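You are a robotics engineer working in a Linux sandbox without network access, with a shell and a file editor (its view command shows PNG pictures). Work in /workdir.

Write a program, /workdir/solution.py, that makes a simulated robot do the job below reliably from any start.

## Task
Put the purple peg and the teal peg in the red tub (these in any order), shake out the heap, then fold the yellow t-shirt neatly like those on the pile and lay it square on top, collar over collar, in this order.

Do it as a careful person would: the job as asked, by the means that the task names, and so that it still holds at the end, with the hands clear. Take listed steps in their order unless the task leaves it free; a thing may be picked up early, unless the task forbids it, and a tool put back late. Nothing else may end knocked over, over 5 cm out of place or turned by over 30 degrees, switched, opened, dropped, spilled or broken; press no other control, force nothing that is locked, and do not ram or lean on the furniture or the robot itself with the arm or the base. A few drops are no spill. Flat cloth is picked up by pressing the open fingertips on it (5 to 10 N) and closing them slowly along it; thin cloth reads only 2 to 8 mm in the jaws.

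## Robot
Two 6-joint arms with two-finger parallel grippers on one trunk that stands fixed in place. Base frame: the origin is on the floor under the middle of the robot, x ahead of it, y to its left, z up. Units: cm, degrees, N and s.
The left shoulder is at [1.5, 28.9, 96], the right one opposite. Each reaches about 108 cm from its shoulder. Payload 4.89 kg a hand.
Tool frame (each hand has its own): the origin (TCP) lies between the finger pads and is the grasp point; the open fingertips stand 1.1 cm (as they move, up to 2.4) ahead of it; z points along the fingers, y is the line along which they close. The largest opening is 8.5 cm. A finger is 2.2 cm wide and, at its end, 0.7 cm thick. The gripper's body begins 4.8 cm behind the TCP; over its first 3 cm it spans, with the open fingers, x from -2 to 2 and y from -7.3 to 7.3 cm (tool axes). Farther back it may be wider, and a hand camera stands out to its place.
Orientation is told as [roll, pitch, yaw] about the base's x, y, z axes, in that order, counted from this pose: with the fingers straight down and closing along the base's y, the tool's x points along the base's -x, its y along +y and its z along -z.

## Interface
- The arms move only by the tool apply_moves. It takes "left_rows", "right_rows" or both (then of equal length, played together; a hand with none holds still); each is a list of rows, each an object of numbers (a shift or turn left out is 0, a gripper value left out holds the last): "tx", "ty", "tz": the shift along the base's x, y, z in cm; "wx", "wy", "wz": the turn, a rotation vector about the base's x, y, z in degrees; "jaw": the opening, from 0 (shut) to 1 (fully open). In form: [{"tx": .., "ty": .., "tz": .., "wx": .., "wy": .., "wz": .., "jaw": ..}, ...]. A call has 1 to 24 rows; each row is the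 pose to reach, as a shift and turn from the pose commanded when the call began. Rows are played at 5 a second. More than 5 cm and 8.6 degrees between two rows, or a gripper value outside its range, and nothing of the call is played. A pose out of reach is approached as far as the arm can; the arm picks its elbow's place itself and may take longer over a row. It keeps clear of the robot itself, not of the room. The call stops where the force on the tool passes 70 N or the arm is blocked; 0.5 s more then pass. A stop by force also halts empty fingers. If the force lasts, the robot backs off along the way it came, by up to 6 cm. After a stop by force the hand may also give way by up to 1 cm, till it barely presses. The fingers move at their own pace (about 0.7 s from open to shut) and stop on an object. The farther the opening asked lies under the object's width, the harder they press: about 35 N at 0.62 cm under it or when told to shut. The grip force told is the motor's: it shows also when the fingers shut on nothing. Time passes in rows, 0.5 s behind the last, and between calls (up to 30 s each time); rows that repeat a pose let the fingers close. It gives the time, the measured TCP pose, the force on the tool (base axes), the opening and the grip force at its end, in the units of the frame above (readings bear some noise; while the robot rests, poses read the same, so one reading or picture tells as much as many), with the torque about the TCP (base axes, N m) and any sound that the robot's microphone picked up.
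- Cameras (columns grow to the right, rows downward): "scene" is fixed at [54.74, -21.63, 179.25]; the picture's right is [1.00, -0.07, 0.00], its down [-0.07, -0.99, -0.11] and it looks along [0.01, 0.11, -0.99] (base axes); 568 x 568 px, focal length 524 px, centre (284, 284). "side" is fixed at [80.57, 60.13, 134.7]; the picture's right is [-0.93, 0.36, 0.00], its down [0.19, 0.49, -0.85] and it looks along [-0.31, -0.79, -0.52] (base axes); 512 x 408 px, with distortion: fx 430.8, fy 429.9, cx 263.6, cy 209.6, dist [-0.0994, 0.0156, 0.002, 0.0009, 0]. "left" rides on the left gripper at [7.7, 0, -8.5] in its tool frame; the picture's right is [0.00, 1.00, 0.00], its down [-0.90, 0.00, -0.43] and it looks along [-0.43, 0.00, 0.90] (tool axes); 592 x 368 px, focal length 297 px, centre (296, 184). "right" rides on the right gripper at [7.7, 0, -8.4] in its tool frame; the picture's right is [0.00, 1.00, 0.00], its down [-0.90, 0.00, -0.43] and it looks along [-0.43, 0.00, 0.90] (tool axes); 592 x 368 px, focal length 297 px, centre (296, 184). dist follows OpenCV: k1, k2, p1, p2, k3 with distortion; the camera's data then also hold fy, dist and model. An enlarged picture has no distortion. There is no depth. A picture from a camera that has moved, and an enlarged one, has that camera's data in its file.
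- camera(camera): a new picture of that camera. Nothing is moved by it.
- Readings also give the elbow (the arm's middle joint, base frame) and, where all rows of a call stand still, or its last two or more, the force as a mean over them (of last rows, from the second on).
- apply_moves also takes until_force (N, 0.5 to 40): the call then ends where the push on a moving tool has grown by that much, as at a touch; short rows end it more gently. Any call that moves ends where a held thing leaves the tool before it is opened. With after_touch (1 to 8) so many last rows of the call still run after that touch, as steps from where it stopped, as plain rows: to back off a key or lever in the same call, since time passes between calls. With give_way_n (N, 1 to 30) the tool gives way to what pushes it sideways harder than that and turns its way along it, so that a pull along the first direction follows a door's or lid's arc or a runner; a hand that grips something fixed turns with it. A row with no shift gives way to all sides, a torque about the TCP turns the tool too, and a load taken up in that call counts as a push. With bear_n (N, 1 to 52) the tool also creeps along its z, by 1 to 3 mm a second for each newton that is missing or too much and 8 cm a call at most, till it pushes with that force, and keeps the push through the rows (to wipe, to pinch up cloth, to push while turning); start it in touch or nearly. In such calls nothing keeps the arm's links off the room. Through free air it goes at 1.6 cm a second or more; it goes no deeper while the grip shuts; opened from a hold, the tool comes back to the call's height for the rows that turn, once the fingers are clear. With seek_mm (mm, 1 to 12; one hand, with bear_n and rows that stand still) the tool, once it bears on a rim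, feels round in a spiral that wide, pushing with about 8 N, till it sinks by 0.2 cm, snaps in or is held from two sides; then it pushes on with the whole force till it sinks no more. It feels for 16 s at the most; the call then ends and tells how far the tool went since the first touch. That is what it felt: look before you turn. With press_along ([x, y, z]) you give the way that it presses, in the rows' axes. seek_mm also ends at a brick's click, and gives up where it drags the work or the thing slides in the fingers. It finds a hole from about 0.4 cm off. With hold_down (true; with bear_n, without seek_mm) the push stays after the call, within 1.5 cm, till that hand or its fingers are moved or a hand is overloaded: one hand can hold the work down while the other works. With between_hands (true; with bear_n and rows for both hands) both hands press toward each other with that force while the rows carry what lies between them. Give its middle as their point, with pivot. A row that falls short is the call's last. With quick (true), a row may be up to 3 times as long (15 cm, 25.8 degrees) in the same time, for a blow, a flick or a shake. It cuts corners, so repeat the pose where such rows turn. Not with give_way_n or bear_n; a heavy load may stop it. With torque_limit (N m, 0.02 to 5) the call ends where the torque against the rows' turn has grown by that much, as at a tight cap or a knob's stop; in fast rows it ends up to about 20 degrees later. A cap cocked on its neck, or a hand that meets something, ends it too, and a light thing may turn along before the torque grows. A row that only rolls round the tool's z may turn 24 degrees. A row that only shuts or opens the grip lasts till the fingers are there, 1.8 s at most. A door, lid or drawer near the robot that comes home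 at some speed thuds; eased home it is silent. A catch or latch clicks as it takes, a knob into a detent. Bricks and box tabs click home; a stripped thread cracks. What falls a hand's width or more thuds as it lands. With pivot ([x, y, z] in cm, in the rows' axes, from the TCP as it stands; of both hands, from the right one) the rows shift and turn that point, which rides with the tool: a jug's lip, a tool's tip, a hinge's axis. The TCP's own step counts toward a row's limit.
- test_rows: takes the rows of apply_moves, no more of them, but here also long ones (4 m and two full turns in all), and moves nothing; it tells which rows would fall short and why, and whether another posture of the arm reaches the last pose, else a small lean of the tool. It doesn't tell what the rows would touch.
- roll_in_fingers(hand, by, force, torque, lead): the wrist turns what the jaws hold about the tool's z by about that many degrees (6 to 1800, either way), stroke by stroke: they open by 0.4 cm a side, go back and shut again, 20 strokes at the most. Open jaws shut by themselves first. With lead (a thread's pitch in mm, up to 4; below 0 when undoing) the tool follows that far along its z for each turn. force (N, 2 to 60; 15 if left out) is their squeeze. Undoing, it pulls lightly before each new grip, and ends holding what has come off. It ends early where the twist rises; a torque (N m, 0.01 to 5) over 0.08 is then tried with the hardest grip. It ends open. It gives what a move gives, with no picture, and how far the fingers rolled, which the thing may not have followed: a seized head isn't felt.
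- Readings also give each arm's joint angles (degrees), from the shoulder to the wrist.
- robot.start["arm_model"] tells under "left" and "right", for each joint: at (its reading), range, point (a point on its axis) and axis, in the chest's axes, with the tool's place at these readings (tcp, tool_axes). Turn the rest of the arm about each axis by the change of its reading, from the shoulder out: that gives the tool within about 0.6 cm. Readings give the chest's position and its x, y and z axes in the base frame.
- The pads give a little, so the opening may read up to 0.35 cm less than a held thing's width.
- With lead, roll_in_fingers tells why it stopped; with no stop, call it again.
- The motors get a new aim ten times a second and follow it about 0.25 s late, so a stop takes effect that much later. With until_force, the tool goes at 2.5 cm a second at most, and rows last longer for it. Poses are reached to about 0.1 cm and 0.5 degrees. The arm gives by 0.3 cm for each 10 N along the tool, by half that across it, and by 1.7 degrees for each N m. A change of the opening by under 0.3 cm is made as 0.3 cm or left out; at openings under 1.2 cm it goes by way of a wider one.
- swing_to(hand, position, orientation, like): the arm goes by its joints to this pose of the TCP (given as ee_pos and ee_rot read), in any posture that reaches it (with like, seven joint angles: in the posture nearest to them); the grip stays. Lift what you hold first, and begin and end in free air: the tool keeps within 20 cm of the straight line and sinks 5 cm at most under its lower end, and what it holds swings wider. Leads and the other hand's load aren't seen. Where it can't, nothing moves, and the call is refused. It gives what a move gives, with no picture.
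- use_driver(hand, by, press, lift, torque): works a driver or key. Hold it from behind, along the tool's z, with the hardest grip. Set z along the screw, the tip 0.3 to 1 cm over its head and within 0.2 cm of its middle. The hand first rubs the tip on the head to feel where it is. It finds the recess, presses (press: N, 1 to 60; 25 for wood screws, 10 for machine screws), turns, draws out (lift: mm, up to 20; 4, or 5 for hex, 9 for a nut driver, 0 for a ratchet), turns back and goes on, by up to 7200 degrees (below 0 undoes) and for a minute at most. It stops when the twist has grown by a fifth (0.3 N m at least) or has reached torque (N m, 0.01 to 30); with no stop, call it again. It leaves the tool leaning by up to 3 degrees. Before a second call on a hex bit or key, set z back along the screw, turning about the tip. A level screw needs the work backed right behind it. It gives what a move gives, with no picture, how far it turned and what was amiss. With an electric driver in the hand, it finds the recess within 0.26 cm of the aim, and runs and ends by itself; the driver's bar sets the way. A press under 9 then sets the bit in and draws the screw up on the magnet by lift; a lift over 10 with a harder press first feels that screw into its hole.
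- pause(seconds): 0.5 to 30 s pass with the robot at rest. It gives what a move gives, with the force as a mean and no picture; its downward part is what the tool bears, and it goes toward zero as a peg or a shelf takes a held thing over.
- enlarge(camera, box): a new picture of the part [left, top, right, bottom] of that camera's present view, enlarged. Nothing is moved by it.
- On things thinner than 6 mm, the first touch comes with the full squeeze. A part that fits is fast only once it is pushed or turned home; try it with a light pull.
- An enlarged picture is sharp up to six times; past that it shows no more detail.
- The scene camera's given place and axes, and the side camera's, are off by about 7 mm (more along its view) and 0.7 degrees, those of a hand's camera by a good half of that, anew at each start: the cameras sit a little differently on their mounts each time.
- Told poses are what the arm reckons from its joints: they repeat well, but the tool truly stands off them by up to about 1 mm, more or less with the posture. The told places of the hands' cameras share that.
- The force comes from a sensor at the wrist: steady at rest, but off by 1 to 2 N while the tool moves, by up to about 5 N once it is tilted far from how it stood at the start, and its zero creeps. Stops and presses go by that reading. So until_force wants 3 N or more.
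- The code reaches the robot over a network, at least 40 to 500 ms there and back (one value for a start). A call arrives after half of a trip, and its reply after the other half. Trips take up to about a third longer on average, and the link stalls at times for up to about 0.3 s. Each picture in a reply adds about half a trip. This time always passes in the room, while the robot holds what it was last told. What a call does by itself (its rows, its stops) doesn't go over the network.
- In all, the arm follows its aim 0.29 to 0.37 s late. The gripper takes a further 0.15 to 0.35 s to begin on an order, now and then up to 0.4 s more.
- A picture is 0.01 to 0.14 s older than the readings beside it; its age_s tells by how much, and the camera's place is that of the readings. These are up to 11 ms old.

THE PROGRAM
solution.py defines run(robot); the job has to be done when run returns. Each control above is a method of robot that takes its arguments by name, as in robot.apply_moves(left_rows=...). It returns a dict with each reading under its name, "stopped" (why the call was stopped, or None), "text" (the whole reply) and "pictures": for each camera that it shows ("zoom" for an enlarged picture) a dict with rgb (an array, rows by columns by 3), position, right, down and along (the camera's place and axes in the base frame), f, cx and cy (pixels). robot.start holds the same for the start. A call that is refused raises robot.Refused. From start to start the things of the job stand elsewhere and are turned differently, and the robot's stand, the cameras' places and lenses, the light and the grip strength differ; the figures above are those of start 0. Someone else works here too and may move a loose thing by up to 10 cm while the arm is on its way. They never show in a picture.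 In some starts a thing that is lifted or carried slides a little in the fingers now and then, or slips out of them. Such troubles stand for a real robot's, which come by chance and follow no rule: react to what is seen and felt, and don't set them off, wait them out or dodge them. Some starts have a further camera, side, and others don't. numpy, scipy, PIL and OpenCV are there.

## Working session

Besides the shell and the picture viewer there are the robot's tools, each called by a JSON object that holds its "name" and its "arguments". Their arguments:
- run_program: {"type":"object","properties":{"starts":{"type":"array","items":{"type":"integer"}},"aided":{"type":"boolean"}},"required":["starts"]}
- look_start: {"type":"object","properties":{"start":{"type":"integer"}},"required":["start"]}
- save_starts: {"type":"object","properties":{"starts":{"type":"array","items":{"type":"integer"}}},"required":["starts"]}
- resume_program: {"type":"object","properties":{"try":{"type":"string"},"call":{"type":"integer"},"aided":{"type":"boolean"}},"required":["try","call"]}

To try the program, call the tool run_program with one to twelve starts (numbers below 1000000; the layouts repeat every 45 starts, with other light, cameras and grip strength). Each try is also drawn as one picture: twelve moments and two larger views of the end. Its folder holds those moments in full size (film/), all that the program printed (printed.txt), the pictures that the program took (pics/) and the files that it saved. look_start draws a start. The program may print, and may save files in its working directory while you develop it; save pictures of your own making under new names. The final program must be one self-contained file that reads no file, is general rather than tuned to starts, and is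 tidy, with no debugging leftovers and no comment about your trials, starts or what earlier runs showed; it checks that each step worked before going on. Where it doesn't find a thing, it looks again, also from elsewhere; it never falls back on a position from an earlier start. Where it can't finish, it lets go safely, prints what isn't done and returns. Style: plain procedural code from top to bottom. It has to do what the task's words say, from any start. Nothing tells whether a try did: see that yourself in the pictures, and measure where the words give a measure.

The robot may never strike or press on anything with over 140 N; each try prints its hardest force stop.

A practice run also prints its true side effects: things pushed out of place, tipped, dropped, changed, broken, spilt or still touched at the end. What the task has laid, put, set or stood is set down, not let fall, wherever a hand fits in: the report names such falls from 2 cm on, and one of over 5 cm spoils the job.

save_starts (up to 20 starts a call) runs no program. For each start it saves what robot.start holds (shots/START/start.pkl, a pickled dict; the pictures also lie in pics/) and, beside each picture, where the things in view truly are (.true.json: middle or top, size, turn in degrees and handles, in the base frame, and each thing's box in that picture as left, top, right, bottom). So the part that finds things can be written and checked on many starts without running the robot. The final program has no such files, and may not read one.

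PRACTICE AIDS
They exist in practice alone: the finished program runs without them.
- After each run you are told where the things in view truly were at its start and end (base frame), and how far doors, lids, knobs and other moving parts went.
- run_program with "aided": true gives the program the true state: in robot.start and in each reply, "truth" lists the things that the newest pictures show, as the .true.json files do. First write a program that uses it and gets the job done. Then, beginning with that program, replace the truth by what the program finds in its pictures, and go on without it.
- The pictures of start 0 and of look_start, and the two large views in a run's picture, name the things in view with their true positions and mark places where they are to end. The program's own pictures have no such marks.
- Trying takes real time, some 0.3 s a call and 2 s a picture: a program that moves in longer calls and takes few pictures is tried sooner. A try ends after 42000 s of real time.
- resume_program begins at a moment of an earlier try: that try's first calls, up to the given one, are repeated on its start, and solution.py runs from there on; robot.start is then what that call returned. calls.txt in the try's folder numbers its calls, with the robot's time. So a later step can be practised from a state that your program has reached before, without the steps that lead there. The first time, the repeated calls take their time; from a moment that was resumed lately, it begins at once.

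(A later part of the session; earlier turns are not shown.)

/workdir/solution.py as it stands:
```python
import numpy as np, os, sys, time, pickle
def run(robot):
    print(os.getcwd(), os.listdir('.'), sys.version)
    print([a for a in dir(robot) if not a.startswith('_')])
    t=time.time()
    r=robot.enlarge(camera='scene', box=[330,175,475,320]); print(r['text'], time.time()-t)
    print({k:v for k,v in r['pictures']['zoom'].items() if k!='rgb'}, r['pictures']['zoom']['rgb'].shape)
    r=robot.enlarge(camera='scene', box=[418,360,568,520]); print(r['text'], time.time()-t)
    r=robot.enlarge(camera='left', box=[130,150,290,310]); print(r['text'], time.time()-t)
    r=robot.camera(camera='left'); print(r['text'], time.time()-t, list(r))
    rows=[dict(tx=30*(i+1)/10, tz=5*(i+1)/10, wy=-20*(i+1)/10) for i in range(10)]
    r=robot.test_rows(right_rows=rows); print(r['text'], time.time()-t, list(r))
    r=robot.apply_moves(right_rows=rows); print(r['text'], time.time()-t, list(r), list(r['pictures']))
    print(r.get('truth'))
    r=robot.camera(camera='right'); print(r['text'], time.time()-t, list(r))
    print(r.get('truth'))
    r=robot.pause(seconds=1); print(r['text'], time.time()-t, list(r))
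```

```bash
cd /workdir; cat > mont.py <<'E'
import sys
from PIL import Image, ImageDraw
def mont(files,out,cols=3,h=None):
    ims=[Image.open(f).convert('RGB') for f in files]
    if h: ims=[im.resize((int(im.width*h/im.height),h)) for im in ims]
    w=max(i.width for i in ims); hh=max(i.height for i in ims)
    rows=(len(ims)+cols-1)//cols
    W=Image.new('RGB',(w*min(cols,len(ims)),hh*rows))
    for k,im in enumerate(ims):
        ImageDraw.Draw(im).text((3,3),'/'.join(files[k].split('/')[-3:])[-34:],fill=(255,0,255))
        W.paste(im,((k%cols)*w,(k//cols)*hh))
    W.save(out)
if __name__=='__main__':
    mont(sys.argv[3:],'/workdir/pics/m.png',int(sys.argv[1]),int(sys.argv[2]))
E
R=runs/002_start0/pics; python3 mont.py 2 0 $R/001_zoom.png $R/002_zoom.png $R/003_zoom.png $R/007_right.png
```

```text
(no output)
```

View /workdir/pics/m.png

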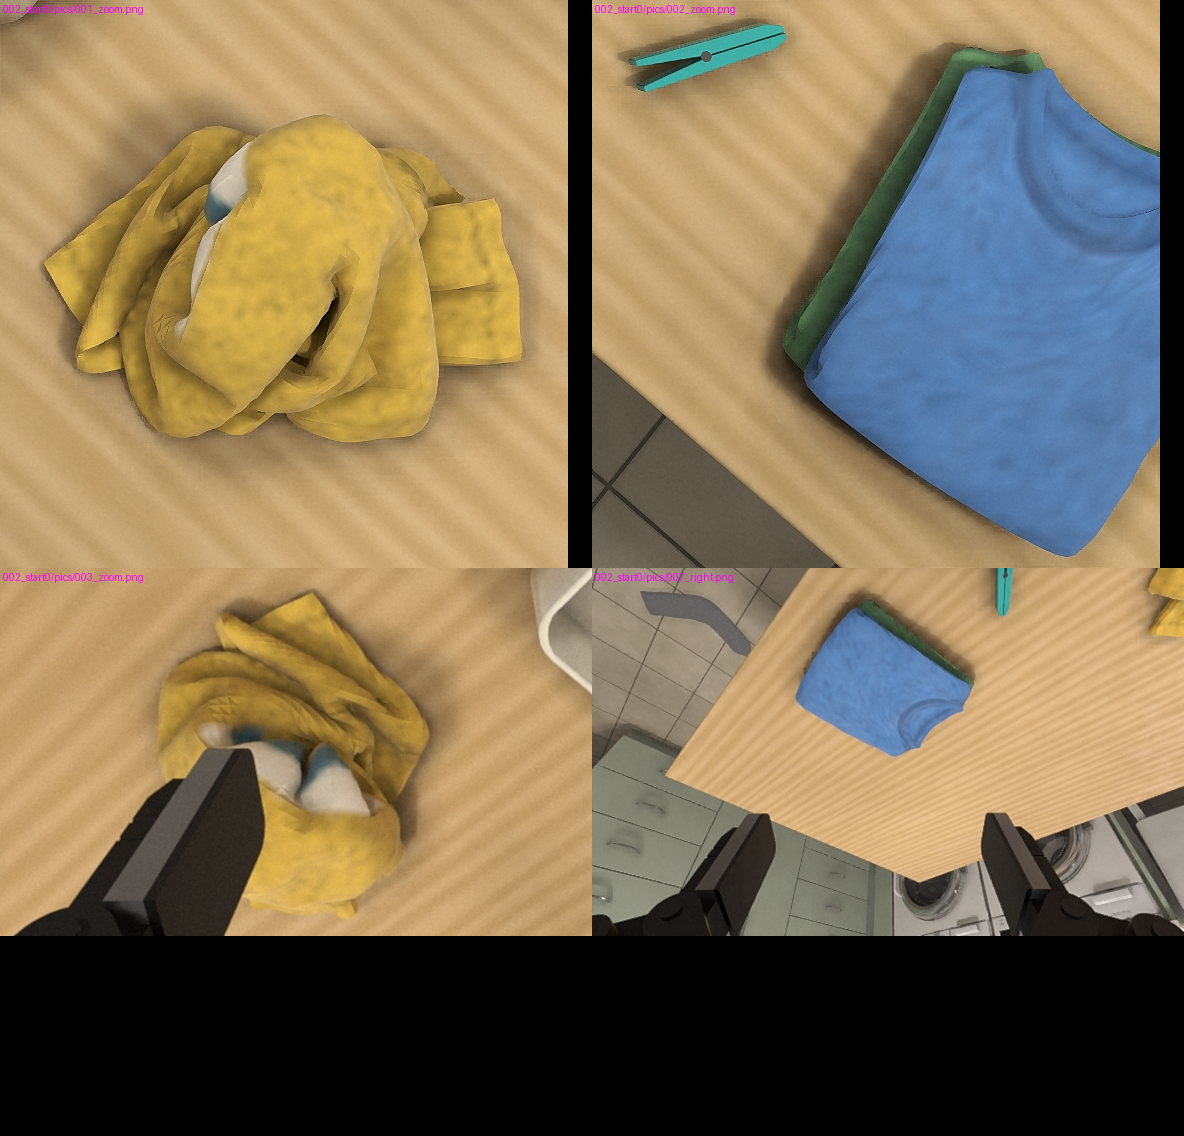

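View /workdir/runs/002_start0/film.png

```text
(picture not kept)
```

```bash
mkdir -p /workdir/src; cd /workdir; cat > src/xlib.py <<'E'
import numpy as np, time, pickle, cv2
from scipy.spatial.transform import Rotation as Rot
DOWN = np.diag([-1.0, 1.0, -1.0])
HANDS = ('left', 'right')
BASE = {'left': np.array([6.0, 42.0]), 'right': np.array([6.0, -42.0])}
S = {}
def rot(v): return Rot.from_rotvec(np.radians(v)).as_matrix()
def rv(M): return np.degrees(Rot.from_matrix(M).as_rotvec())
def unit(v): v = np.asarray(v, float); return v / (np.linalg.norm(v) + 1e-12)
def ori(yaw=0, tilt=0, toward=0):
    a = np.radians(toward)
    return rot(np.array([np.sin(a), -np.cos(a), 0]) * tilt) @ rot([0, 0, yaw]) @ DOWN
def frame(z, y):
    z = unit(z); y = unit(np.asarray(y, float) - z * np.dot(y, z))
    return np.column_stack([np.cross(y, z), y, z])
def meas(r, h):
    return np.array(r[h + '_ee_pos'], float), Rot.from_euler('xyz', r[h + '_ee_rot'], degrees=True).as_matrix() @ DOWN
def init(robot):
    S['robot'] = robot
    r = robot.start
    if 'left_ee_pos' not in r: r = robot.pause(seconds=0.5)
    S['r'] = r; S['t0'] = time.time()
    for h in HANDS:
        S[h] = meas(r, h); S[h + 'jaw'] = None
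def sync(h): S[h] = meas(S['r'], h)
def brief(tag=''):
    r = S['r']
    print(tag, 'clk', r['clock'], 'real %.0f' % (time.time() - S['t0']), *['| %s %s %s F%s w%.2f' % (h[0], r[h + '_ee_pos'], r[h + '_ee_rot'], r[h + '_contact_force'], r[h + '_width']) for h in HANDS], r['stopped'] or '', flush=True)
def play(paths, **kw):
    """paths: hand -> list of (pos, R, jaw), a row each"""
    n = max(len(p) for p in paths.values())
    for k in range(0, n, 24):
        args = {}
        for h, p in paths.items():
            p0, R0 = S[h]; rows = []
            for i in range(k, min(n, k + 24)):
                q, R, j = p[min(i, len(p) - 1)]
                d = q - p0; w = rv(R @ R0.T)
                row = dict(tx=d[0], ty=d[1], tz=d[2], wx=w[0], wy=w[1], wz=w[2])
                if j is not None: row['jaw'] = j
                rows.append({a: float(b) for a, b in row.items()})
            args[h + '_rows'] = rows
        r = S['r'] = S['robot'].apply_moves(**args, **kw)
        for h, p in paths.items():
            q, R, j = p[min(min(n, k + 24) - 1, len(p) - 1)]
            S[h] = (np.array(q, float), R)
            if r['stopped'] or 'bear_n' in kw or np.linalg.norm(meas(r, h)[0] - q) > 0.6: sync(h)
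        extra = [l for l in r['text'].split('\n') if not l.startswith(('clock', 'left_', 'right_', 'chest')) and 'joints allow' not in l]
        if extra: print('   >>', extra)
        if r['stopped']: break
    return r
def line(a, b, n, jaw=None, ease=False):
    w = rv(b[1] @ a[1].T); out = []
    for i in range(1, n + 1):
        t = i / n
        if ease: t = 0.5 - 0.5 * np.cos(np.pi * t)
        out.append((a[0] + (np.asarray(b[0], float) - a[0]) * t, rot(w * t) @ a[1], jaw))
    return out
def route(legs, step=4.5, turn=8.0):
    """legs: list of dict hand->(pos,R[,jaw]) ; optional 'step','wait' keys"""
    hands = [h for h in HANDS if any(h in l for l in legs)]
    cur = {h: S[h] for h in hands}; paths = {h: [] for h in hands}
    for l in legs:
        n = l.get('n', 1); st = l.get('step', step); tg = {}
        for h in hands:
            t = l.get(h, (None, None))
            tg[h] = (cur[h][0] if t[0] is None else np.array(t[0], float), cur[h][1] if t[1] is None else t[1], t[2] if len(t) > 2 else None)
            n = max(n, int(np.ceil(np.linalg.norm(tg[h][0] - cur[h][0]) / st)), int(np.ceil(np.linalg.norm(rv(tg[h][1] @ cur[h][1].T)) / l.get('turn', turn))))
        for h in hands:
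            paths[h] += line(cur[h], tg[h], n, tg[h][2]); cur[h] = tg[h][:2]
    return paths
def go(*legs, step=4.5, **kw): return play(route(legs, step), **kw)
def shot(cam, box=None):
    r = S['robot'].camera(camera=cam) if box is None else S['robot'].enlarge(camera=cam, box=[int(b) for b in box])
    S['truth'] = r.get('truth')
    return r['pictures'][cam if box is None else 'zoom']
def shirt(tr=None):
    for t in (tr or S.get('truth') or S['r'].get('truth') or []):
        if t['name'] == 'yellow t-shirt': return t
def ptruth(tag=''):
    t = shirt()
    print(tag, 'TRUTH', {k: v for k, v in t.items() if k not in ('name', 'box')} if t else None, flush=True)
def jaw(h, j, n=4): return go({h: (None, None, j), 'n': n})
E
cat > mk.sh <<'E'
#!/bin/bash
cat /workdir/src/xlib.py "$1" > /workdir/solution.py
E
chmod +x mk.sh
cat > src/e1.py <<'E'
def run(robot):
    init(robot)
    t = shirt(robot.start['truth']); c = np.array(t['centre'])
    go({'left': ([45, 35, 110], frame([1,-1,-0.3],[1,1,0])), 'right': ([c[0], c[1], 92], ori(), 0.7)}); brief()
    shot('left')
    go({'right': ([c[0], c[1], 80], None)}, until_force=5); brief()
    shot('left')
    jaw('right', 0, 6); brief('closed')
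    shot('left')
    go({'right': ([c[0]-5, c[1]-3, 105], None)}); brief()
    shot('left'); ptruth()
    go({'right': ([70, -10, 135], None)}); brief()
    shot('left'); shot('scene'); shot('side'); ptruth()
    S['r']=robot.pause(seconds=2); brief()
    shot('left'); ptruth()
E
./mk.sh src/e1.py
```

```text
(no output)
```

{"name": "run_program", "arguments": {"starts": [0], "aided": true}}

```text
start 0: the program ran to its end; ended at 19 s after 14 calls; force stops 0; side effects: line tee is still touched; picture: runs/003_start0/film.png
truly, at the start (base frame, cm): purple peg middle [68.5, -25.4, 74.8], turned 7.0 degrees; red tub top [46.1, 0.0, 74.4], turned 158.0 degrees; teal peg middle [85.9, -29.9, 74.8], turned -168.0 degrees; yellow t-shirt middle [80.9, -4.1, 77.2], its own corners (two of the hem, then the upper outer ends) [[75.6, -10.0, 74.1], [80.1, -4.3, 74.1], [91.3, -7.5, 74.1], [71.6, -2.5, 74.1]], the middle of its top edge [88.4, 0.3, 74.5], 20% lying open; small washing basket middle [70.2, 26.7, 78.2], turned -132.0 degrees; red tub middle [46.1, 0.0, 75.5], turned -22.0 degrees
truly, at the end (base frame, cm): purple peg middle [68.5, -25.4, 74.8], turned 7.0 degrees; red tub top [46.1, 0.0, 74.4], turned 158.0 degrees; teal peg middle [85.9, -29.9, 74.8], turned -168.0 degrees; yellow t-shirt middle [71.8, -9.3, 115.3], its own corners (two of the hem, then the upper outer ends) [[69.6, -13.5, 108.1], [70.9, -9.4, 112.9], [81.0, -9.0, 109.0], [63.3, -11.2, 99.2]], the middle of its top edge [76.7, -4.5, 107.8], 14% lying open; small washing basket middle [70.2, 26.7, 78.2], turned -132.0 degrees
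 clk 3.7 real 10 | l [45.0, 35.04, 109.94] [-0.4, -78.1, -44.5] F[1.2, 0.2, 0.6] w8.53 | r [80.88, -4.11, 91.97] [0.0, 0.0, 0.0] F[0.1, 0.1, -0.1] w5.92 
 clk 9.3 real 78 | l [45.0, 35.03, 109.96] [-0.6, -78.1, -44.4] F[0.7, 0.3, 0.6] w8.53 | r [80.87, -4.05, 80.04] [0.0, 0.0, 0.0] F[-0.6, 0.0, 1.2] w5.92 
closed clk 12.7 real 179 | l [44.99, 35.03, 109.96] [-0.6, -78.1, -44.4] F[0.9, 0.6, 0.5] w8.53 | r [80.87, -4.05, 80.03] [0.1, 0.0, 0.0] F[-0.4, -0.2, 2.1] w0.84 
 clk 14.7 real 237 | l [45.0, 35.02, 109.96] [-0.6, -78.1, -44.5] F[1.2, 0.4, 0.9] w8.53 | r [75.85, -7.08, 105.04] [0.1, 0.0, 0.0] F[-0.4, -0.1, -0.4] w0.84 
 TRUTH {'centre': [75.7, -7.2, 95.7], 'corners': [[70.4, -13.8, 87.2], [83.7, -12.0, 95.2], [84.3, -2.4, 97.8], [67.7, -3.9, 82.8]], 'top_z': 105.8, 'own_corners': [[73.7, -11.4, 88.6], [74.8, -7.4, 93.4], [84.9, -7.1, 89.5], [67.6, -8.8, 79.6]], 'lies_open': 0.13, 'neck': [80.6, -2.5, 88.3]}
   >> ['right hand out of reach, approached as far as the arm can: row 5 (row 5: joint 3 at its end (1 is at the shoulder); short by 1.9 cm and 0.0 degrees)']
 clk 16.6 real 283 | l [45.0, 35.03, 109.96] [-0.6, -78.1, -44.4] F[0.7, 0.2, 0.9] w8.53 | r [71.86, -9.06, 124.62] [0.1, -0.1, 0.0] F[-0.2, 0.0, -0.5] w0.84 
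 TRUTH {'centre': [71.8, -9.2, 115.3], 'corners': [[66.2, -15.9, 106.7], [79.8, -13.9, 114.7], [80.2, -4.3, 117.2], [64.0, -5.8, 102.3]], 'top_z': 125.4, 'own_corners': [[69.5, -13.5, 108.1], [70.9, -9.4, 112.9], [81.0, -9.0, 109.0], [63.6, -10.8, 99.1]], 'lies_open': 0.13, 'neck': [76.7, -4.6, 107.8]}
 clk 19.3 real 354 | l [45.0, 35.03, 109.96] [-0.6, -78.1, -44.4] F[0.8, 0.6, 0.8] w8.53 | r [71.89, -9.03, 124.59] [0.1, -0.1, 0.0] F[0.1, 0.3, -0.4] w0.84 
 TRUTH {'centre': [71.8, -9.3, 115.2], 'corners': [[66.0, -16.1, 106.8], [80.5, -13.0, 114.7], [80.2, -4.3, 117.2], [63.8, -6.1, 102.2]], 'top_z': 125.4, 'own_corners': [[69.6, -13.5, 108.1], [70.9, -9.4, 112.9], [81.0, -9.0, 109.0], [63.3, -11.2, 99.2]], 'lies_open': 0.14, 'neck': [76.7, -4.5, 107.8]}
```

View /workdir/pics/m.png

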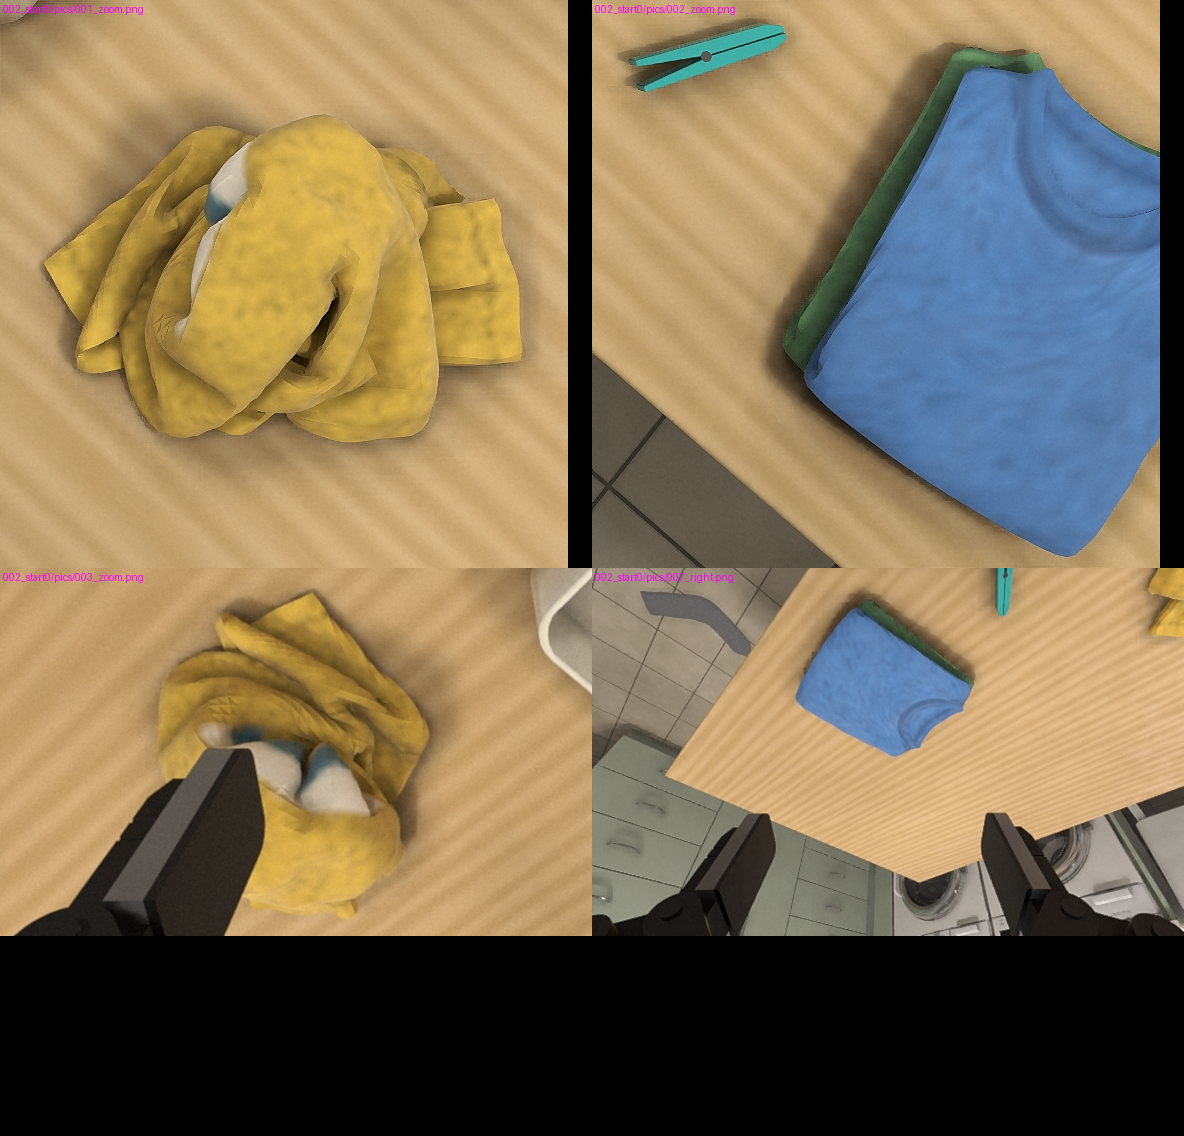

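View /workdir/pics/m.png

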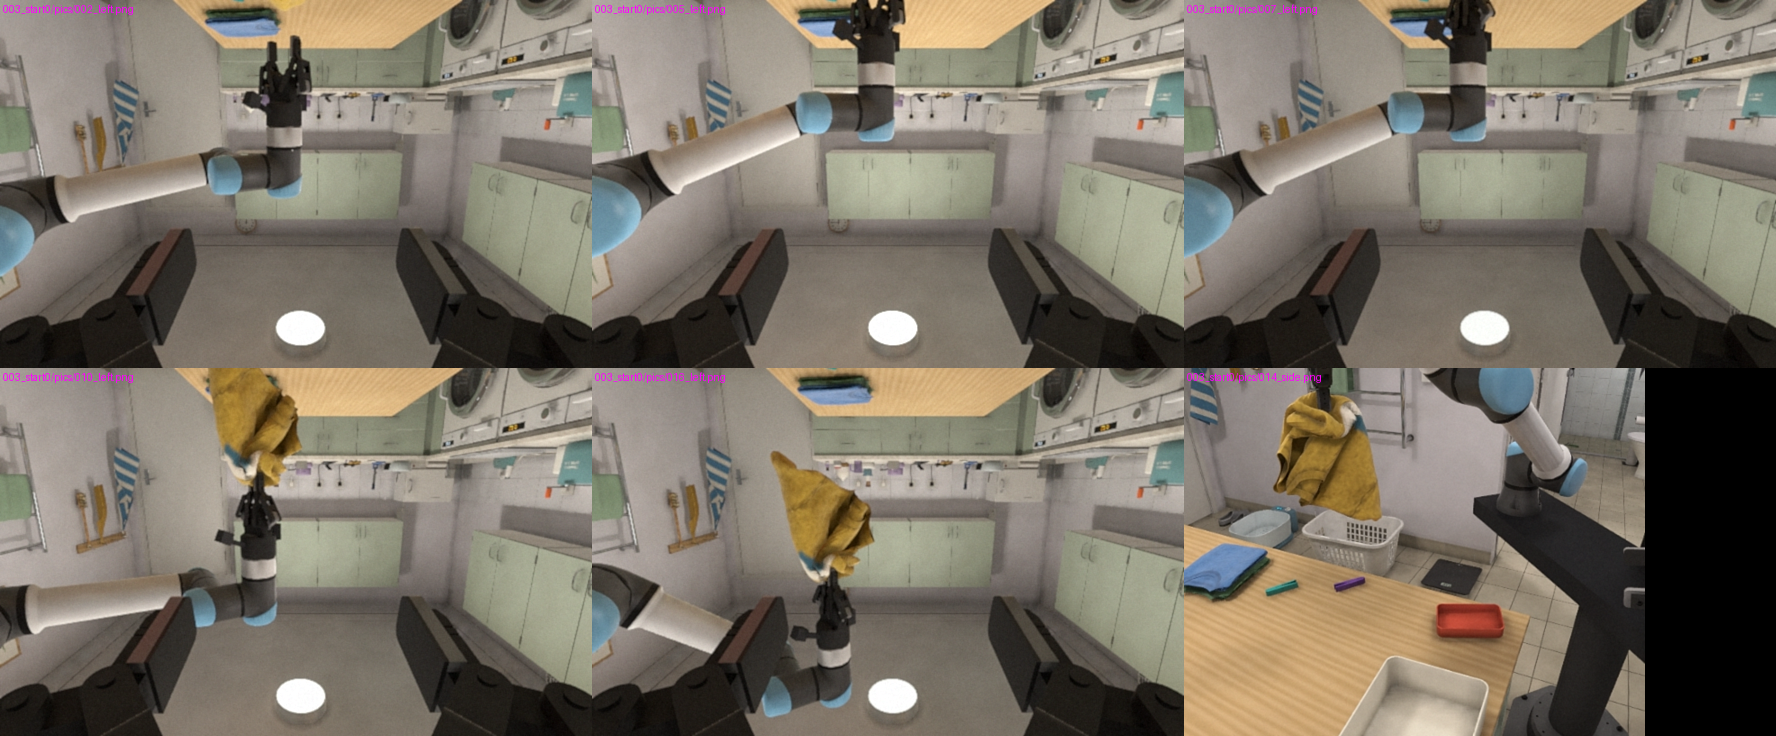

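```bash
cd /workdir; cat >> src/xlib.py <<'E'
def radial(h, p): d = np.asarray(p)[:2] - BASE[h]; return np.degrees(np.arctan2(d[1], d[0])), np.linalg.norm(d)
def startno():
    import os; return int(os.getcwd().split('start')[-1].split('_')[0])
def pinch(hands, opening, press=7, n=6):
    legs = {h: [(S[h][0], S[h][1], opening)] * 3 + [(S[h][0], S[h][1], opening * (1 - (i + 1) / n)) for i in range(n)] + [(S[h][0], S[h][1], 0.0)] * 2 for h in hands}
    return play(legs, bear_n=press, press_along=[0, 0, -1])
def tilted(h, p, yaw, rmax=90.0):
    a, r = radial(h, p)
    t = np.clip((r - rmax) * 2.8, 0, 40)
    return ori(yaw, t, a)
E
cat > src/e2.py <<'E'
def run(robot):
    init(robot); no = startno()
    t = shirt(robot.start['truth']); c = np.array(t['centre'])
    sg = 1 if t['neck'][0] > c[0] else -1
    a = c[:2] + sg * np.array([9.3, -1.5]); b = c[:2] + sg * np.array([-9.6, 1.8])
    far, near = (a, b) if sg > 0 else (b, a)
    op = {0: .5, 7: .7, 9: .5, 4: .7, 14: .4, 17: .6}.get(no, .5)
    Rr = tilted('right', far, 0); Rl = ori(0)
    go({'left': ([*near, 90], Rl, op), 'right': ([*far, 90], Rr, op)}, {'left': ([*near, 77.5], None), 'right': ([*far, 77.5], None), 'step': 3}); brief()
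    shot('left'); shot('right')
    pinch(HANDS, op); brief('closed')
    shot('left'); shot('right')
    go({'left': ([*near, 90], None), 'right': ([*far, 90], None)},
       {'left': ([66, 8, 120], ori(-90)), 'right': ([66, -28, 120], ori(-90))}); brief()
    shot('side'); ptruth()
    go({'left': ([66, 18, 122], None), 'right': ([66, -38, 122], None)}, until_force=3); brief()
    shot('side'); shot('scene'); ptruth()
E
./mk.sh src/e2.py
```

```text
(no output)
```

{"name": "run_program", "arguments": {"starts": [0,7,9,4,14,17], "aided": true}}

```text
start 0: the program ran to its end; ended at 20 s after 11 calls; force stops 0; side effects: line tee is still touched; picture: runs/004_start0/film.png
truly, at the start (base frame, cm): purple peg middle [68.5, -25.4, 74.8], turned 7.0 degrees; red tub top [46.1, 0.0, 74.4], turned 158.0 degrees; teal peg middle [85.9, -29.9, 74.8], turned -168.0 degrees; yellow t-shirt middle [80.9, -4.1, 77.2], its own corners (two of the hem, then the upper outer ends) [[75.6, -10.0, 74.1], [80.1, -4.3, 74.1], [91.3, -7.5, 74.1], [71.6, -2.5, 74.1]], the middle of its top edge [88.4, 0.3, 74.5], 20% lying open; small washing basket middle [70.2, 26.7, 78.2], turned -132.0 degrees; red tub middle [46.1, 0.0, 75.5], turned -22.0 degrees
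truly, at the end (base frame, cm): purple peg middle [68.5, -25.4, 74.8], turned 7.0 degrees; red tub top [46.1, 0.0, 74.4], turned 158.0 degrees; teal peg middle [85.9, -29.9, 74.8], turned -168.0 degrees; yellow t-shirt middle [65.6, -9.1, 110.4], its own corners (two of the hem, then the upper outer ends) [[64.1, 3.3, 92.2], [67.2, -22.9, 94.3], [65.7, -31.2, 116.1], [66.0, 10.0, 117.8]], the middle of its top edge [66.3, -9.5, 107.0], 15% lying open
 clk 4.1 real 28 | l [71.32, -2.33, 77.5] [0.0, 0.0, 0.0] F[0.3, 0.2, 0.4] w4.32 | r [90.16, -5.56, 77.48] [1.9, -4.3, -0.2] F[-0.1, -0.2, -0.1] w4.28 
closed clk 13.6 real 465 | l [71.33, -2.38, 76.89] [-0.1, -0.4, -0.1] F[-0.9, -1.3, 7.4] w0.64 | r [90.22, -5.63, 76.69] [1.7, -4.4, -0.2] F[-1.1, -1.1, 7.8] w0.56 
 clk 17.5 real 608 | l [65.95, 8.11, 119.61] [-0.1, 0.6, -89.8] F[0.3, -0.1, 0.0] w0.36 | r [65.93, -27.97, 119.61] [0.5, -0.1, -89.9] F[0.0, 0.6, -0.6] w0.52 
 TRUTH {'centre': [65.5, -9.1, 108.5], 'corners': [[64.9, -30.2, 115.2], [67.6, -28.7, 116.9], [66.1, 9.8, 117.2], [64.6, 9.6, 114.5]], 'top_z': 119.0, 'own_corners': [[63.7, 3.6, 90.1], [66.2, -16.0, 93.7], [65.7, -28.9, 115.6], [66.0, 7.7, 117.3]], 'lies_open': 0.18, 'neck': [67.2, -9.9, 104.7]}
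   >> ["stopped in row 2 (left hand): the force on the tool changed by as much as was asked; the commanded pose now lies on the row's line, as far along as the tool got"]
 clk 19.6 real 680 | l [65.96, 10.44, 120.16] [-0.1, 0.5, -89.8] F[-0.3, -2.1, -0.1] w0.36 | r [65.98, -30.24, 120.09] [0.4, -0.1, -89.8] F[-0.4, 2.1, -0.2] w0.52 stopped in row 2 (left hand): the force on the tool changed by as much as was asked; the commanded pose now lies on the row's line, as far along as the tool got
 TRUTH {'centre': [65.5, -9.1, 110.4], 'corners': [[64.8, -32.5, 115.7], [66.0, -32.5, 117.9], [66.1, 12.1, 117.8], [63.0, 10.7, 114.7]], 'top_z': 119.5, 'own_corners': [[64.2, 3.4, 92.2], [66.9, -23.4, 94.3], [65.7, -31.2, 116.1], [66.0, 10.1, 117.8]], 'lies_open': 0.15, 'neck': [66.3, -9.5, 107.0]}

start 7: the program ran to its end; ended at 17 s after 11 calls; force stops 0; side effects: line tee is still touched; picture: runs/004_start7/film.png
truly, at the start (base frame, cm): purple peg middle [64.5, -25.1, 74.8], turned -31.0 degrees; red tub top [43.5, -5.2, 74.4], turned 140.0 degrees; teal peg middle [76.5, -29.4, 74.8], turned -81.0 degrees; yellow t-shirt middle [73.8, -4.1, 77.2], its own corners (two of the hem, then the upper outer ends) [[68.6, -10.0, 74.1], [73.0, -4.3, 74.1], [84.2, -7.5, 74.1], [64.5, -2.5, 74.1]], the middle of its top edge [81.3, 0.3, 74.5], 20% lying open; small washing basket middle [65.8, 26.3, 78.2], turned -150.0 degrees; red tub middle [43.5, -5.2, 75.5], turned -40.0 degrees
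truly, at the end (base frame, cm): purple peg middle [64.5, -25.1, 74.8], turned -31.0 degrees; red tub top [43.5, -5.2, 74.4], turned 140.0 degrees; teal peg middle [76.5, -29.4, 74.8], turned -81.0 degrees; yellow t-shirt middle [65.5, -9.3, 111.3], its own corners (two of the hem, then the upper outer ends) [[63.9, 2.6, 92.8], [65.0, -23.1, 96.2], [65.9, -31.5, 117.6], [66.1, 9.7, 118.4]], the middle of its top edge [66.1, -9.6, 107.7], 16% lying open
 clk 3.7 real 27 | l [64.23, -2.32, 77.53] [-0.1, 0.1, 0.0] F[0.1, -0.7, 0.9] w5.92 | r [83.1, -5.59, 77.56] [0.0, 0.0, 0.0] F[0.4, -0.5, 0.5] w5.92 
closed clk 9.9 real 323 | l [64.24, -2.39, 76.91] [-0.4, -0.1, -0.2] F[0.6, -1.0, 5.7] w0.51 | r [83.12, -5.52, 76.61] [-0.2, -0.1, 0.1] F[1.0, 0.0, 6.8] w0.45 
 clk 14.2 real 539 | l [65.96, 8.11, 119.58] [0.5, 0.3, -89.6] F[0.4, -1.3, 0.1] w0.51 | r [65.98, -28.09, 119.58] [0.1, 0.1, -90.2] F[0.7, 0.4, -0.3] w0.45 
 TRUTH {'centre': [65.6, -9.3, 109.6], 'corners': [[64.7, -29.8, 117.5], [66.3, -30.3, 119.5], [66.0, 9.9, 117.3], [64.8, 9.5, 114.4]], 'top_z': 119.9, 'own_corners': [[63.8, 3.2, 91.0], [65.6, -19.0, 94.7], [65.9, -29.5, 117.2], [66.1, 7.6, 118.0]], 'lies_open': 0.18, 'neck': [67.5, -10.3, 106.2]}
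   >> ["stopped in row 1 (left hand): the force on the tool changed by as much as was asked; the commanded pose now lies on the row's line, as far along as the tool got"]
 clk 16.3 real 619 | l [65.91, 10.16, 120.02] [0.4, 0.2, -89.9] F[0.3, -3.4, 0.2] w0.51 | r [65.97, -30.14, 120.03] [0.1, 0.2, -90.0] F[0.8, 2.9, 0.2] w0.45 stopped in row 1 (left hand): the force on the tool changed by as much as was asked; the commanded pose now lies on the row's line, as far along as the tool got
 TRUTH {'centre': [65.5, -9.3, 111.3], 'corners': [[64.7, -31.9, 117.9], [66.3, -32.3, 119.9], [66.0, 12.0, 117.7], [64.1, 11.0, 114.9]], 'top_z': 120.3, 'own_corners': [[64.0, 2.5, 92.8], [65.0, -23.0, 96.1], [65.9, -31.5, 117.6], [66.1, 9.7, 118.4]], 'lies_open': 0.17, 'neck': [66.0, -9.6, 107.7]}

start 9: the program ran to its end; ended at 24 s after 11 calls; force stops 0; side effects: line tee is still touched; picture: runs/004_start9/film.png
truly, at the start (base frame, cm): purple peg middle [63.3, -27.7, 74.8], turned -121.0 degrees; red tub top [45.4, -1.8, 74.4], turned 169.0 degrees; teal peg middle [77.2, -33.4, 74.8], turned 112.0 degrees; yellow t-shirt middle [74.7, -5.8, 77.2], its own corners (two of the hem, then the upper outer ends) [[79.9, 0.1, 74.1], [75.5, -5.6, 74.1], [64.3, -2.4, 74.1], [84.0, -7.4, 74.1]], the middle of its top edge [67.2, -10.2, 74.5], 21% lying open; red tub middle [45.4, -1.8, 75.5], turned -11.0 degrees; small washing basket middle [66.4, 27.8, 78.2], turned -137.0 degrees
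truly, at the end (base frame, cm): purple peg middle [63.3, -27.7, 74.8], turned -121.0 degrees; red tub top [45.4, -1.8, 74.4], turned 169.0 degrees; teal peg middle [77.2, -33.4, 74.8], turned 112.0 degrees; yellow t-shirt middle [66.2, -10.5, 110.5], its own corners (two of the hem, then the upper outer ends) [[68.1, -22.8, 92.0], [66.6, 5.6, 94.7], [65.6, 11.1, 116.9], [66.0, -29.7, 117.6]], the middle of its top edge [65.1, -10.3, 107.2], 15% lying open
 clk 4.1 real 28 | l [65.4, -4.33, 77.45] [-0.1, 0.1, 0.0] F[0.4, 0.3, 0.9] w4.20 | r [84.26, -7.58, 77.46] [0.0, -0.1, 0.1] F[-0.3, -0.2, 0.4] w4.24 
closed clk 15.4 real 524 | l [65.44, -4.31, 76.62] [-0.1, -0.1, 0.0] F[-0.3, 0.4, 6.6] w0.44 | r [84.3, -7.52, 76.99] [0.2, -0.3, 0.1] F[-0.3, 1.0, 7.1] w0.76 
 clk 20.3 real 714 | l [65.87, 8.01, 119.57] [0.4, 0.1, -89.7] F[0.3, -0.5, -0.2] w0.40 | r [65.99, -28.09, 119.68] [-0.3, 0.3, -90.2] F[0.3, -0.3, -0.5] w0.36 
 TRUTH {'centre': [66.3, -10.4, 109.0], 'corners': [[62.8, -26.4, 113.9], [67.5, -29.4, 114.5], [66.5, 10.3, 116.3], [64.4, 9.0, 117.3]], 'top_z': 119.1, 'own_corners': [[67.9, -22.7, 90.2], [68.1, 3.3, 93.8], [65.7, 9.1, 116.5], [66.0, -27.7, 117.2]], 'lies_open': 0.17, 'neck': [64.5, -9.7, 105.6]}
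   >> ["stopped in row 1 (right hand): the force on the tool changed by as much as was asked; the commanded pose now lies on the row's line, as far along as the tool got"]
 clk 22.9 real 799 | l [65.91, 9.99, 120.03] [0.4, 0.1, -90.1] F[0.0, -1.7, -0.1] w0.40 | r [66.0, -30.03, 120.13] [-0.3, 0.3, -90.2] F[-0.3, 1.8, -0.3] w0.36 stopped in row 1 (right hand): the force on the tool changed by as much as was asked; the commanded pose now lies on the row's line, as far along as the tool got
 TRUTH {'centre': [66.2, -10.5, 110.5], 'corners': [[65.9, -31.6, 117.7], [68.6, -30.4, 114.3], [66.5, 12.2, 116.6], [65.3, 11.8, 118.7]], 'top_z': 119.4, 'own_corners': [[68.1, -22.8, 92.0], [66.7, 5.6, 94.7], [65.6, 11.1, 116.9], [66.0, -29.7, 117.6]], 'lies_open': 0.16, 'neck': [65.1, -10.3, 107.2]}

start 4: the program ran to its end; ended at 22 s after 11 calls; force stops 0; side effects: line tee is still touched; picture: runs/004_start4/film.png
truly, at the start (base frame, cm): purple peg middle [64.0, -32.4, 74.8], turned -104.0 degrees; red tub top [43.8, -0.8, 74.4], turned 138.0 degrees; teal peg middle [77.9, -44.2, 74.8], turned 47.0 degrees; yellow t-shirt middle [74.7, -12.9, 77.2], its own corners (two of the hem, then the upper outer ends) [[79.9, -7.0, 74.1], [75.5, -12.7, 74.1], [64.3, -9.4, 74.1], [84.0, -14.5, 74.1]], the middle of its top edge [67.2, -17.2, 74.5], 21% lying open; small washing basket middle [65.1, 21.1, 78.2], turned -134.0 degrees; red tub middle [43.8, -0.8, 75.5], turned -42.0 degrees
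truly, at the end (base frame, cm): purple peg middle [64.0, -32.4, 74.8], turned -104.0 degrees; red tub top [43.8, -0.8, 74.4], turned 138.0 degrees; teal peg middle [77.9, -44.2, 74.8], turned 47.0 degrees; yellow t-shirt middle [66.4, -10.4, 111.5], its own corners (two of the hem, then the upper outer ends) [[68.2, -21.5, 92.9], [66.9, 3.1, 96.6], [66.0, 10.7, 117.4], [65.9, -29.3, 118.4]], the middle of its top edge [65.3, -10.2, 108.0], 16% lying open; small washing basket middle [65.1, 21.1, 78.2], turned -134.0 degrees
 clk 4.2 real 27 | l [65.4, -11.38, 77.49] [0.0, 0.1, 0.0] F[0.2, -0.3, 0.0] w5.92 | r [84.33, -14.7, 77.52] [-0.1, -0.1, 0.1] F[-0.1, -0.1, 0.3] w5.92 
closed clk 15.8 real 599 | l [65.43, -11.44, 76.63] [-0.3, -0.2, 0.0] F[-0.6, -0.7, 7.2] w0.45 | r [84.36, -14.64, 76.89] [0.2, -0.1, 0.1] F[-1.0, 1.4, 8.1] w0.64 
 clk 19.8 real 827 | l [65.94, 7.99, 119.68] [0.1, 0.2, -89.9] F[-0.1, -1.0, -0.6] w0.40 | r [65.93, -28.06, 119.57] [-0.3, -0.1, -89.9] F[0.3, 0.5, -0.1] w0.51 
 TRUTH {'centre': [66.3, -10.4, 109.7], 'corners': [[65.9, -29.7, 117.8], [67.0, -28.9, 114.7], [66.7, 10.0, 117.7], [63.6, 8.4, 117.0]], 'top_z': 120.0, 'own_corners': [[67.3, -22.3, 90.8], [66.1, 2.6, 95.0], [66.0, 8.6, 116.9], [65.9, -27.2, 118.0]], 'lies_open': 0.17, 'neck': [65.1, -9.6, 106.1]}
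   >> ["stopped in row 1 (right hand): the force on the tool changed by as much as was asked; the commanded pose now lies on the row's line, as far along as the tool got"]
 clk 22.0 real 882 | l [65.93, 10.23, 120.18] [0.1, 0.1, -89.8] F[0.2, -3.2, -0.7] w0.40 | r [65.86, -30.24, 120.05] [-0.2, 0.2, -89.7] F[-0.7, 2.9, -1.0] w0.51 stopped in row 1 (right hand): the force on the tool changed by as much as was asked; the commanded pose now lies on the row's line, as far along as the tool got
 TRUTH {'centre': [66.4, -10.4, 111.5], 'corners': [[65.9, -31.9, 118.3], [67.3, -30.7, 115.3], [66.7, 12.2, 118.1], [65.6, 12.2, 119.7]], 'top_z': 120.5, 'own_corners': [[68.2, -21.9, 92.8], [66.8, 2.9, 96.6], [66.0, 10.7, 117.4], [65.9, -29.3, 118.4]], 'lies_open': 0.16, 'neck': [65.4, -10.2, 108.0]}

start 14: the program ran to its end; ended at 41 s after 11 calls; force stops 0; side effects: line tee is still touched; picture: runs/004_start14/film.png
truly, at the start (base frame, cm): purple peg middle [68.8, -22.0, 74.8], turned 38.0 degrees; red tub top [43.7, 4.9, 74.4], turned 164.0 degrees; teal peg middle [81.5, -34.7, 74.8], turned -82.0 degrees; yellow t-shirt middle [77.3, -0.5, 77.2], its own corners (two of the hem, then the upper outer ends) [[72.1, -6.5, 74.1], [76.5, -0.7, 74.1], [87.8, -4.0, 74.1], [68.0, 1.0, 74.1]], the middle of its top edge [84.9, 3.8, 74.5], 20% lying open; red tub middle [43.7, 4.9, 75.5], turned -16.0 degrees; small washing basket middle [72.7, 33.4, 78.2], turned -148.0 degrees
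truly, at the end (base frame, cm): purple peg middle [68.8, -22.0, 74.8], turned 38.0 degrees; red tub top [43.7, 4.9, 74.4], turned 164.0 degrees; teal peg middle [81.5, -34.7, 74.8], turned -82.0 degrees; yellow t-shirt middle [63.9, -37.5, 97.8], its own corners (two of the hem, then the upper outer ends) [[70.0, -32.1, 77.4], [61.3, -41.6, 92.4], [68.1, -38.5, 118.3], [65.1, -40.2, 78.2]], the middle of its top edge [58.7, -42.2, 100.0], 10% lying open
 clk 4.0 real 28 | l [67.71, 1.28, 77.52] [0.1, 0.0, 0.0] F[-0.1, -0.4, 0.5] w3.35 | r [86.57, -2.01, 77.5] [0.1, -0.1, 0.0] F[0.2, 0.0, 0.3] w3.43 
closed clk 15.2 real 506 | l [67.71, 1.24, 76.83] [-0.3, -0.5, -0.2] F[-0.6, -1.9, 7.2] w0.68 | r [86.65, -1.98, 76.67] [0.1, -0.2, 0.0] F[-0.9, -0.1, 6.6] w0.65 
   >> ['stopped in row 4 (left hand): the held thing left the tool; the commanded pose is now the measured one']
 clk 18.1 real 614 | l [67.53, 1.65, 90.97] [-0.1, 0.3, -4.0] F[-0.5, -0.6, -0.4] w0.00 | r [85.64, -3.21, 90.88] [0.1, 0.0, -3.9] F[0.1, 0.7, -0.2] w0.44 stopped in row 4 (left hand): the held thing left the tool; the commanded pose is now the measured one
 TRUTH {'centre': [77.5, -1.1, 79.3], 'corners': [[65.4, -3.2, 74.3], [88.2, -5.1, 87.2], [86.4, 3.4, 75.8], [64.2, 2.1, 74.5]], 'top_z': 90.2, 'own_corners': [[72.0, -6.4, 74.1], [79.4, -1.1, 74.1], [87.8, -3.5, 87.3], [66.8, 1.7, 74.1]], 'lies_open': 0.2, 'neck': [85.3, 3.6, 74.3]}
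 clk 39.8 real 1063 | l [66.01, 18.0, 121.98] [-0.1, 0.3, -4.0] F[-0.1, -0.7, -0.6] w0.00 | r [66.0, -38.01, 121.96] [0.1, 0.0, -3.9] F[0.3, 0.2, -0.9] w0.44 
 TRUTH {'centre': [64.0, -37.3, 97.8], 'corners': [[56.7, -43.2, 104.7], [66.7, -44.8, 86.0], [71.2, -31.5, 79.1], [57.8, -33.1, 89.2]], 'top_z': 121.3, 'own_corners': [[70.2, -32.0, 77.5], [61.3, -41.4, 92.4], [68.1, -38.5, 118.3], [65.3, -39.8, 78.2]], 'lies_open': 0.1, 'neck': [58.7, -42.1, 99.9]}

start 17: the program ran to its end; ended at 20 s after 11 calls; force stops 0; side effects: line tee is still touched; picture: runs/004_start17/film.png
truly, at the start (base frame, cm): purple peg middle [65.5, -29.8, 74.8], turned -54.0 degrees; red tub top [39.8, 1.1, 74.4], turned 141.0 degrees; teal peg middle [74.8, -29.1, 74.8], turned -88.0 degrees; yellow t-shirt middle [74.7, -5.8, 77.2], its own corners (two of the hem, then the upper outer ends) [[79.9, 0.1, 74.1], [75.5, -5.6, 74.1], [64.3, -2.4, 74.1], [84.0, -7.4, 74.1]], the middle of its top edge [67.2, -10.2, 74.5], 21% lying open; small washing basket middle [67.7, 27.4, 78.2], turned -123.0 degrees; red tub middle [39.8, 1.1, 75.5], turned -39.0 degrees; folded blue t-shirt middle [97.6, -45.6, 77.1], turned -33.0 degrees; folded green t-shirt middle [97.5, -44.0, 75.0], turned -36.0 degrees
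truly, at the end (base frame, cm): purple peg middle [65.5, -29.8, 74.8], turned -54.0 degrees; red tub top [39.8, 1.1, 74.4], turned 141.0 degrees; teal peg middle [74.8, -29.1, 74.8], turned -88.0 degrees; yellow t-shirt middle [66.1, -10.6, 110.9], its own corners (two of the hem, then the upper outer ends) [[68.0, -22.7, 92.3], [66.8, 4.8, 95.6], [66.0, 11.2, 117.5], [65.9, -29.7, 118.0]], the middle of its top edge [64.8, -10.4, 107.4], 16% lying open
 clk 3.5 real 24 | l [65.4, -4.34, 77.53] [0.0, -0.1, 0.0] F[0.0, -0.5, 0.5] w5.11 | r [84.29, -7.56, 77.55] [0.0, -0.1, 0.1] F[-0.2, 0.1, 0.8] w5.11 
closed clk 13.7 real 514 | l [65.48, -4.31, 76.65] [0.1, -0.1, 0.0] F[-1.4, 0.8, 7.6] w0.49 | r [84.31, -7.51, 76.86] [0.1, -0.4, 0.1] F[0.5, 1.0, 6.8] w0.77 
 clk 17.7 real 684 | l [65.95, 7.99, 119.68] [0.1, 0.2, -89.9] F[-0.2, -0.8, -0.4] w0.49 | r [65.95, -28.08, 119.58] [-0.1, 0.3, -89.8] F[-0.4, 0.7, -0.1] w0.45 
 TRUTH {'centre': [66.0, -10.5, 109.0], 'corners': [[65.8, -29.8, 117.5], [66.7, -29.5, 115.1], [67.2, 10.1, 116.3], [63.6, 8.2, 117.1]], 'top_z': 119.5, 'own_corners': [[67.9, -22.8, 90.4], [65.8, 3.7, 93.8], [66.0, 9.1, 117.1], [65.9, -27.6, 117.6]], 'lies_open': 0.16, 'neck': [64.2, -9.9, 105.4]}
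   >> ["stopped in row 1 (left hand): the force on the tool changed by as much as was asked; the commanded pose now lies on the row's line, as far along as the tool got"]
 clk 19.7 real 748 | l [65.87, 10.11, 120.1] [0.1, 0.1, -89.8] F[0.3, -2.7, -0.2] w0.49 | r [65.95, -30.12, 120.06] [0.0, 0.4, -90.1] F[0.2, 2.5, -0.1] w0.45 stopped in row 1 (left hand): the force on the tool changed by as much as was asked; the commanded pose now lies on the row's line, as far along as the tool got
 TRUTH {'centre': [66.1, -10.6, 110.9], 'corners': [[65.7, -31.9, 118.0], [68.1, -30.9, 114.8], [67.2, 12.2, 116.7], [65.5, 12.0, 119.1]], 'top_z': 119.9, 'own_corners': [[67.9, -22.6, 92.3], [66.9, 4.7, 95.6], [66.0, 11.2, 117.5], [65.9, -29.7, 118.0]], 'lies_open': 0.16, 'neck': [64.8, -10.4, 107.4]}
```

```bash
cd /workdir; ls runs/004_start0/pics | grep png | tr '\n' ' '; cat runs/004_start0/calls.txt | tr '\n' ';'; R=runs/004_start0/pics; Q=runs/004_start9/pics; python3 mont.py 3 400 $R/*[0-9]_left.png $(ls $R/*_right.png | tail -1) $(ls $R/*_side.png | tail -1) $(ls $Q/*_side.png | tail -1)
```

```text
000_left.png 000_right.png 000_scene.png 000_side.png 002_left.png 003_right.png 006_left.png 007_right.png 009_side.png 012_side.png 013_scene.png 1 4.1 s apply_moves;2 4.2 s camera;3 4.2 s camera;4 13.6 s apply_moves;5 13.7 s camera;6 13.7 s camera;7 17.5 s apply_moves;8 17.5 s camera;9 19.6 s apply_moves;10 19.6 s camera;11 19.7 s camera;
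```

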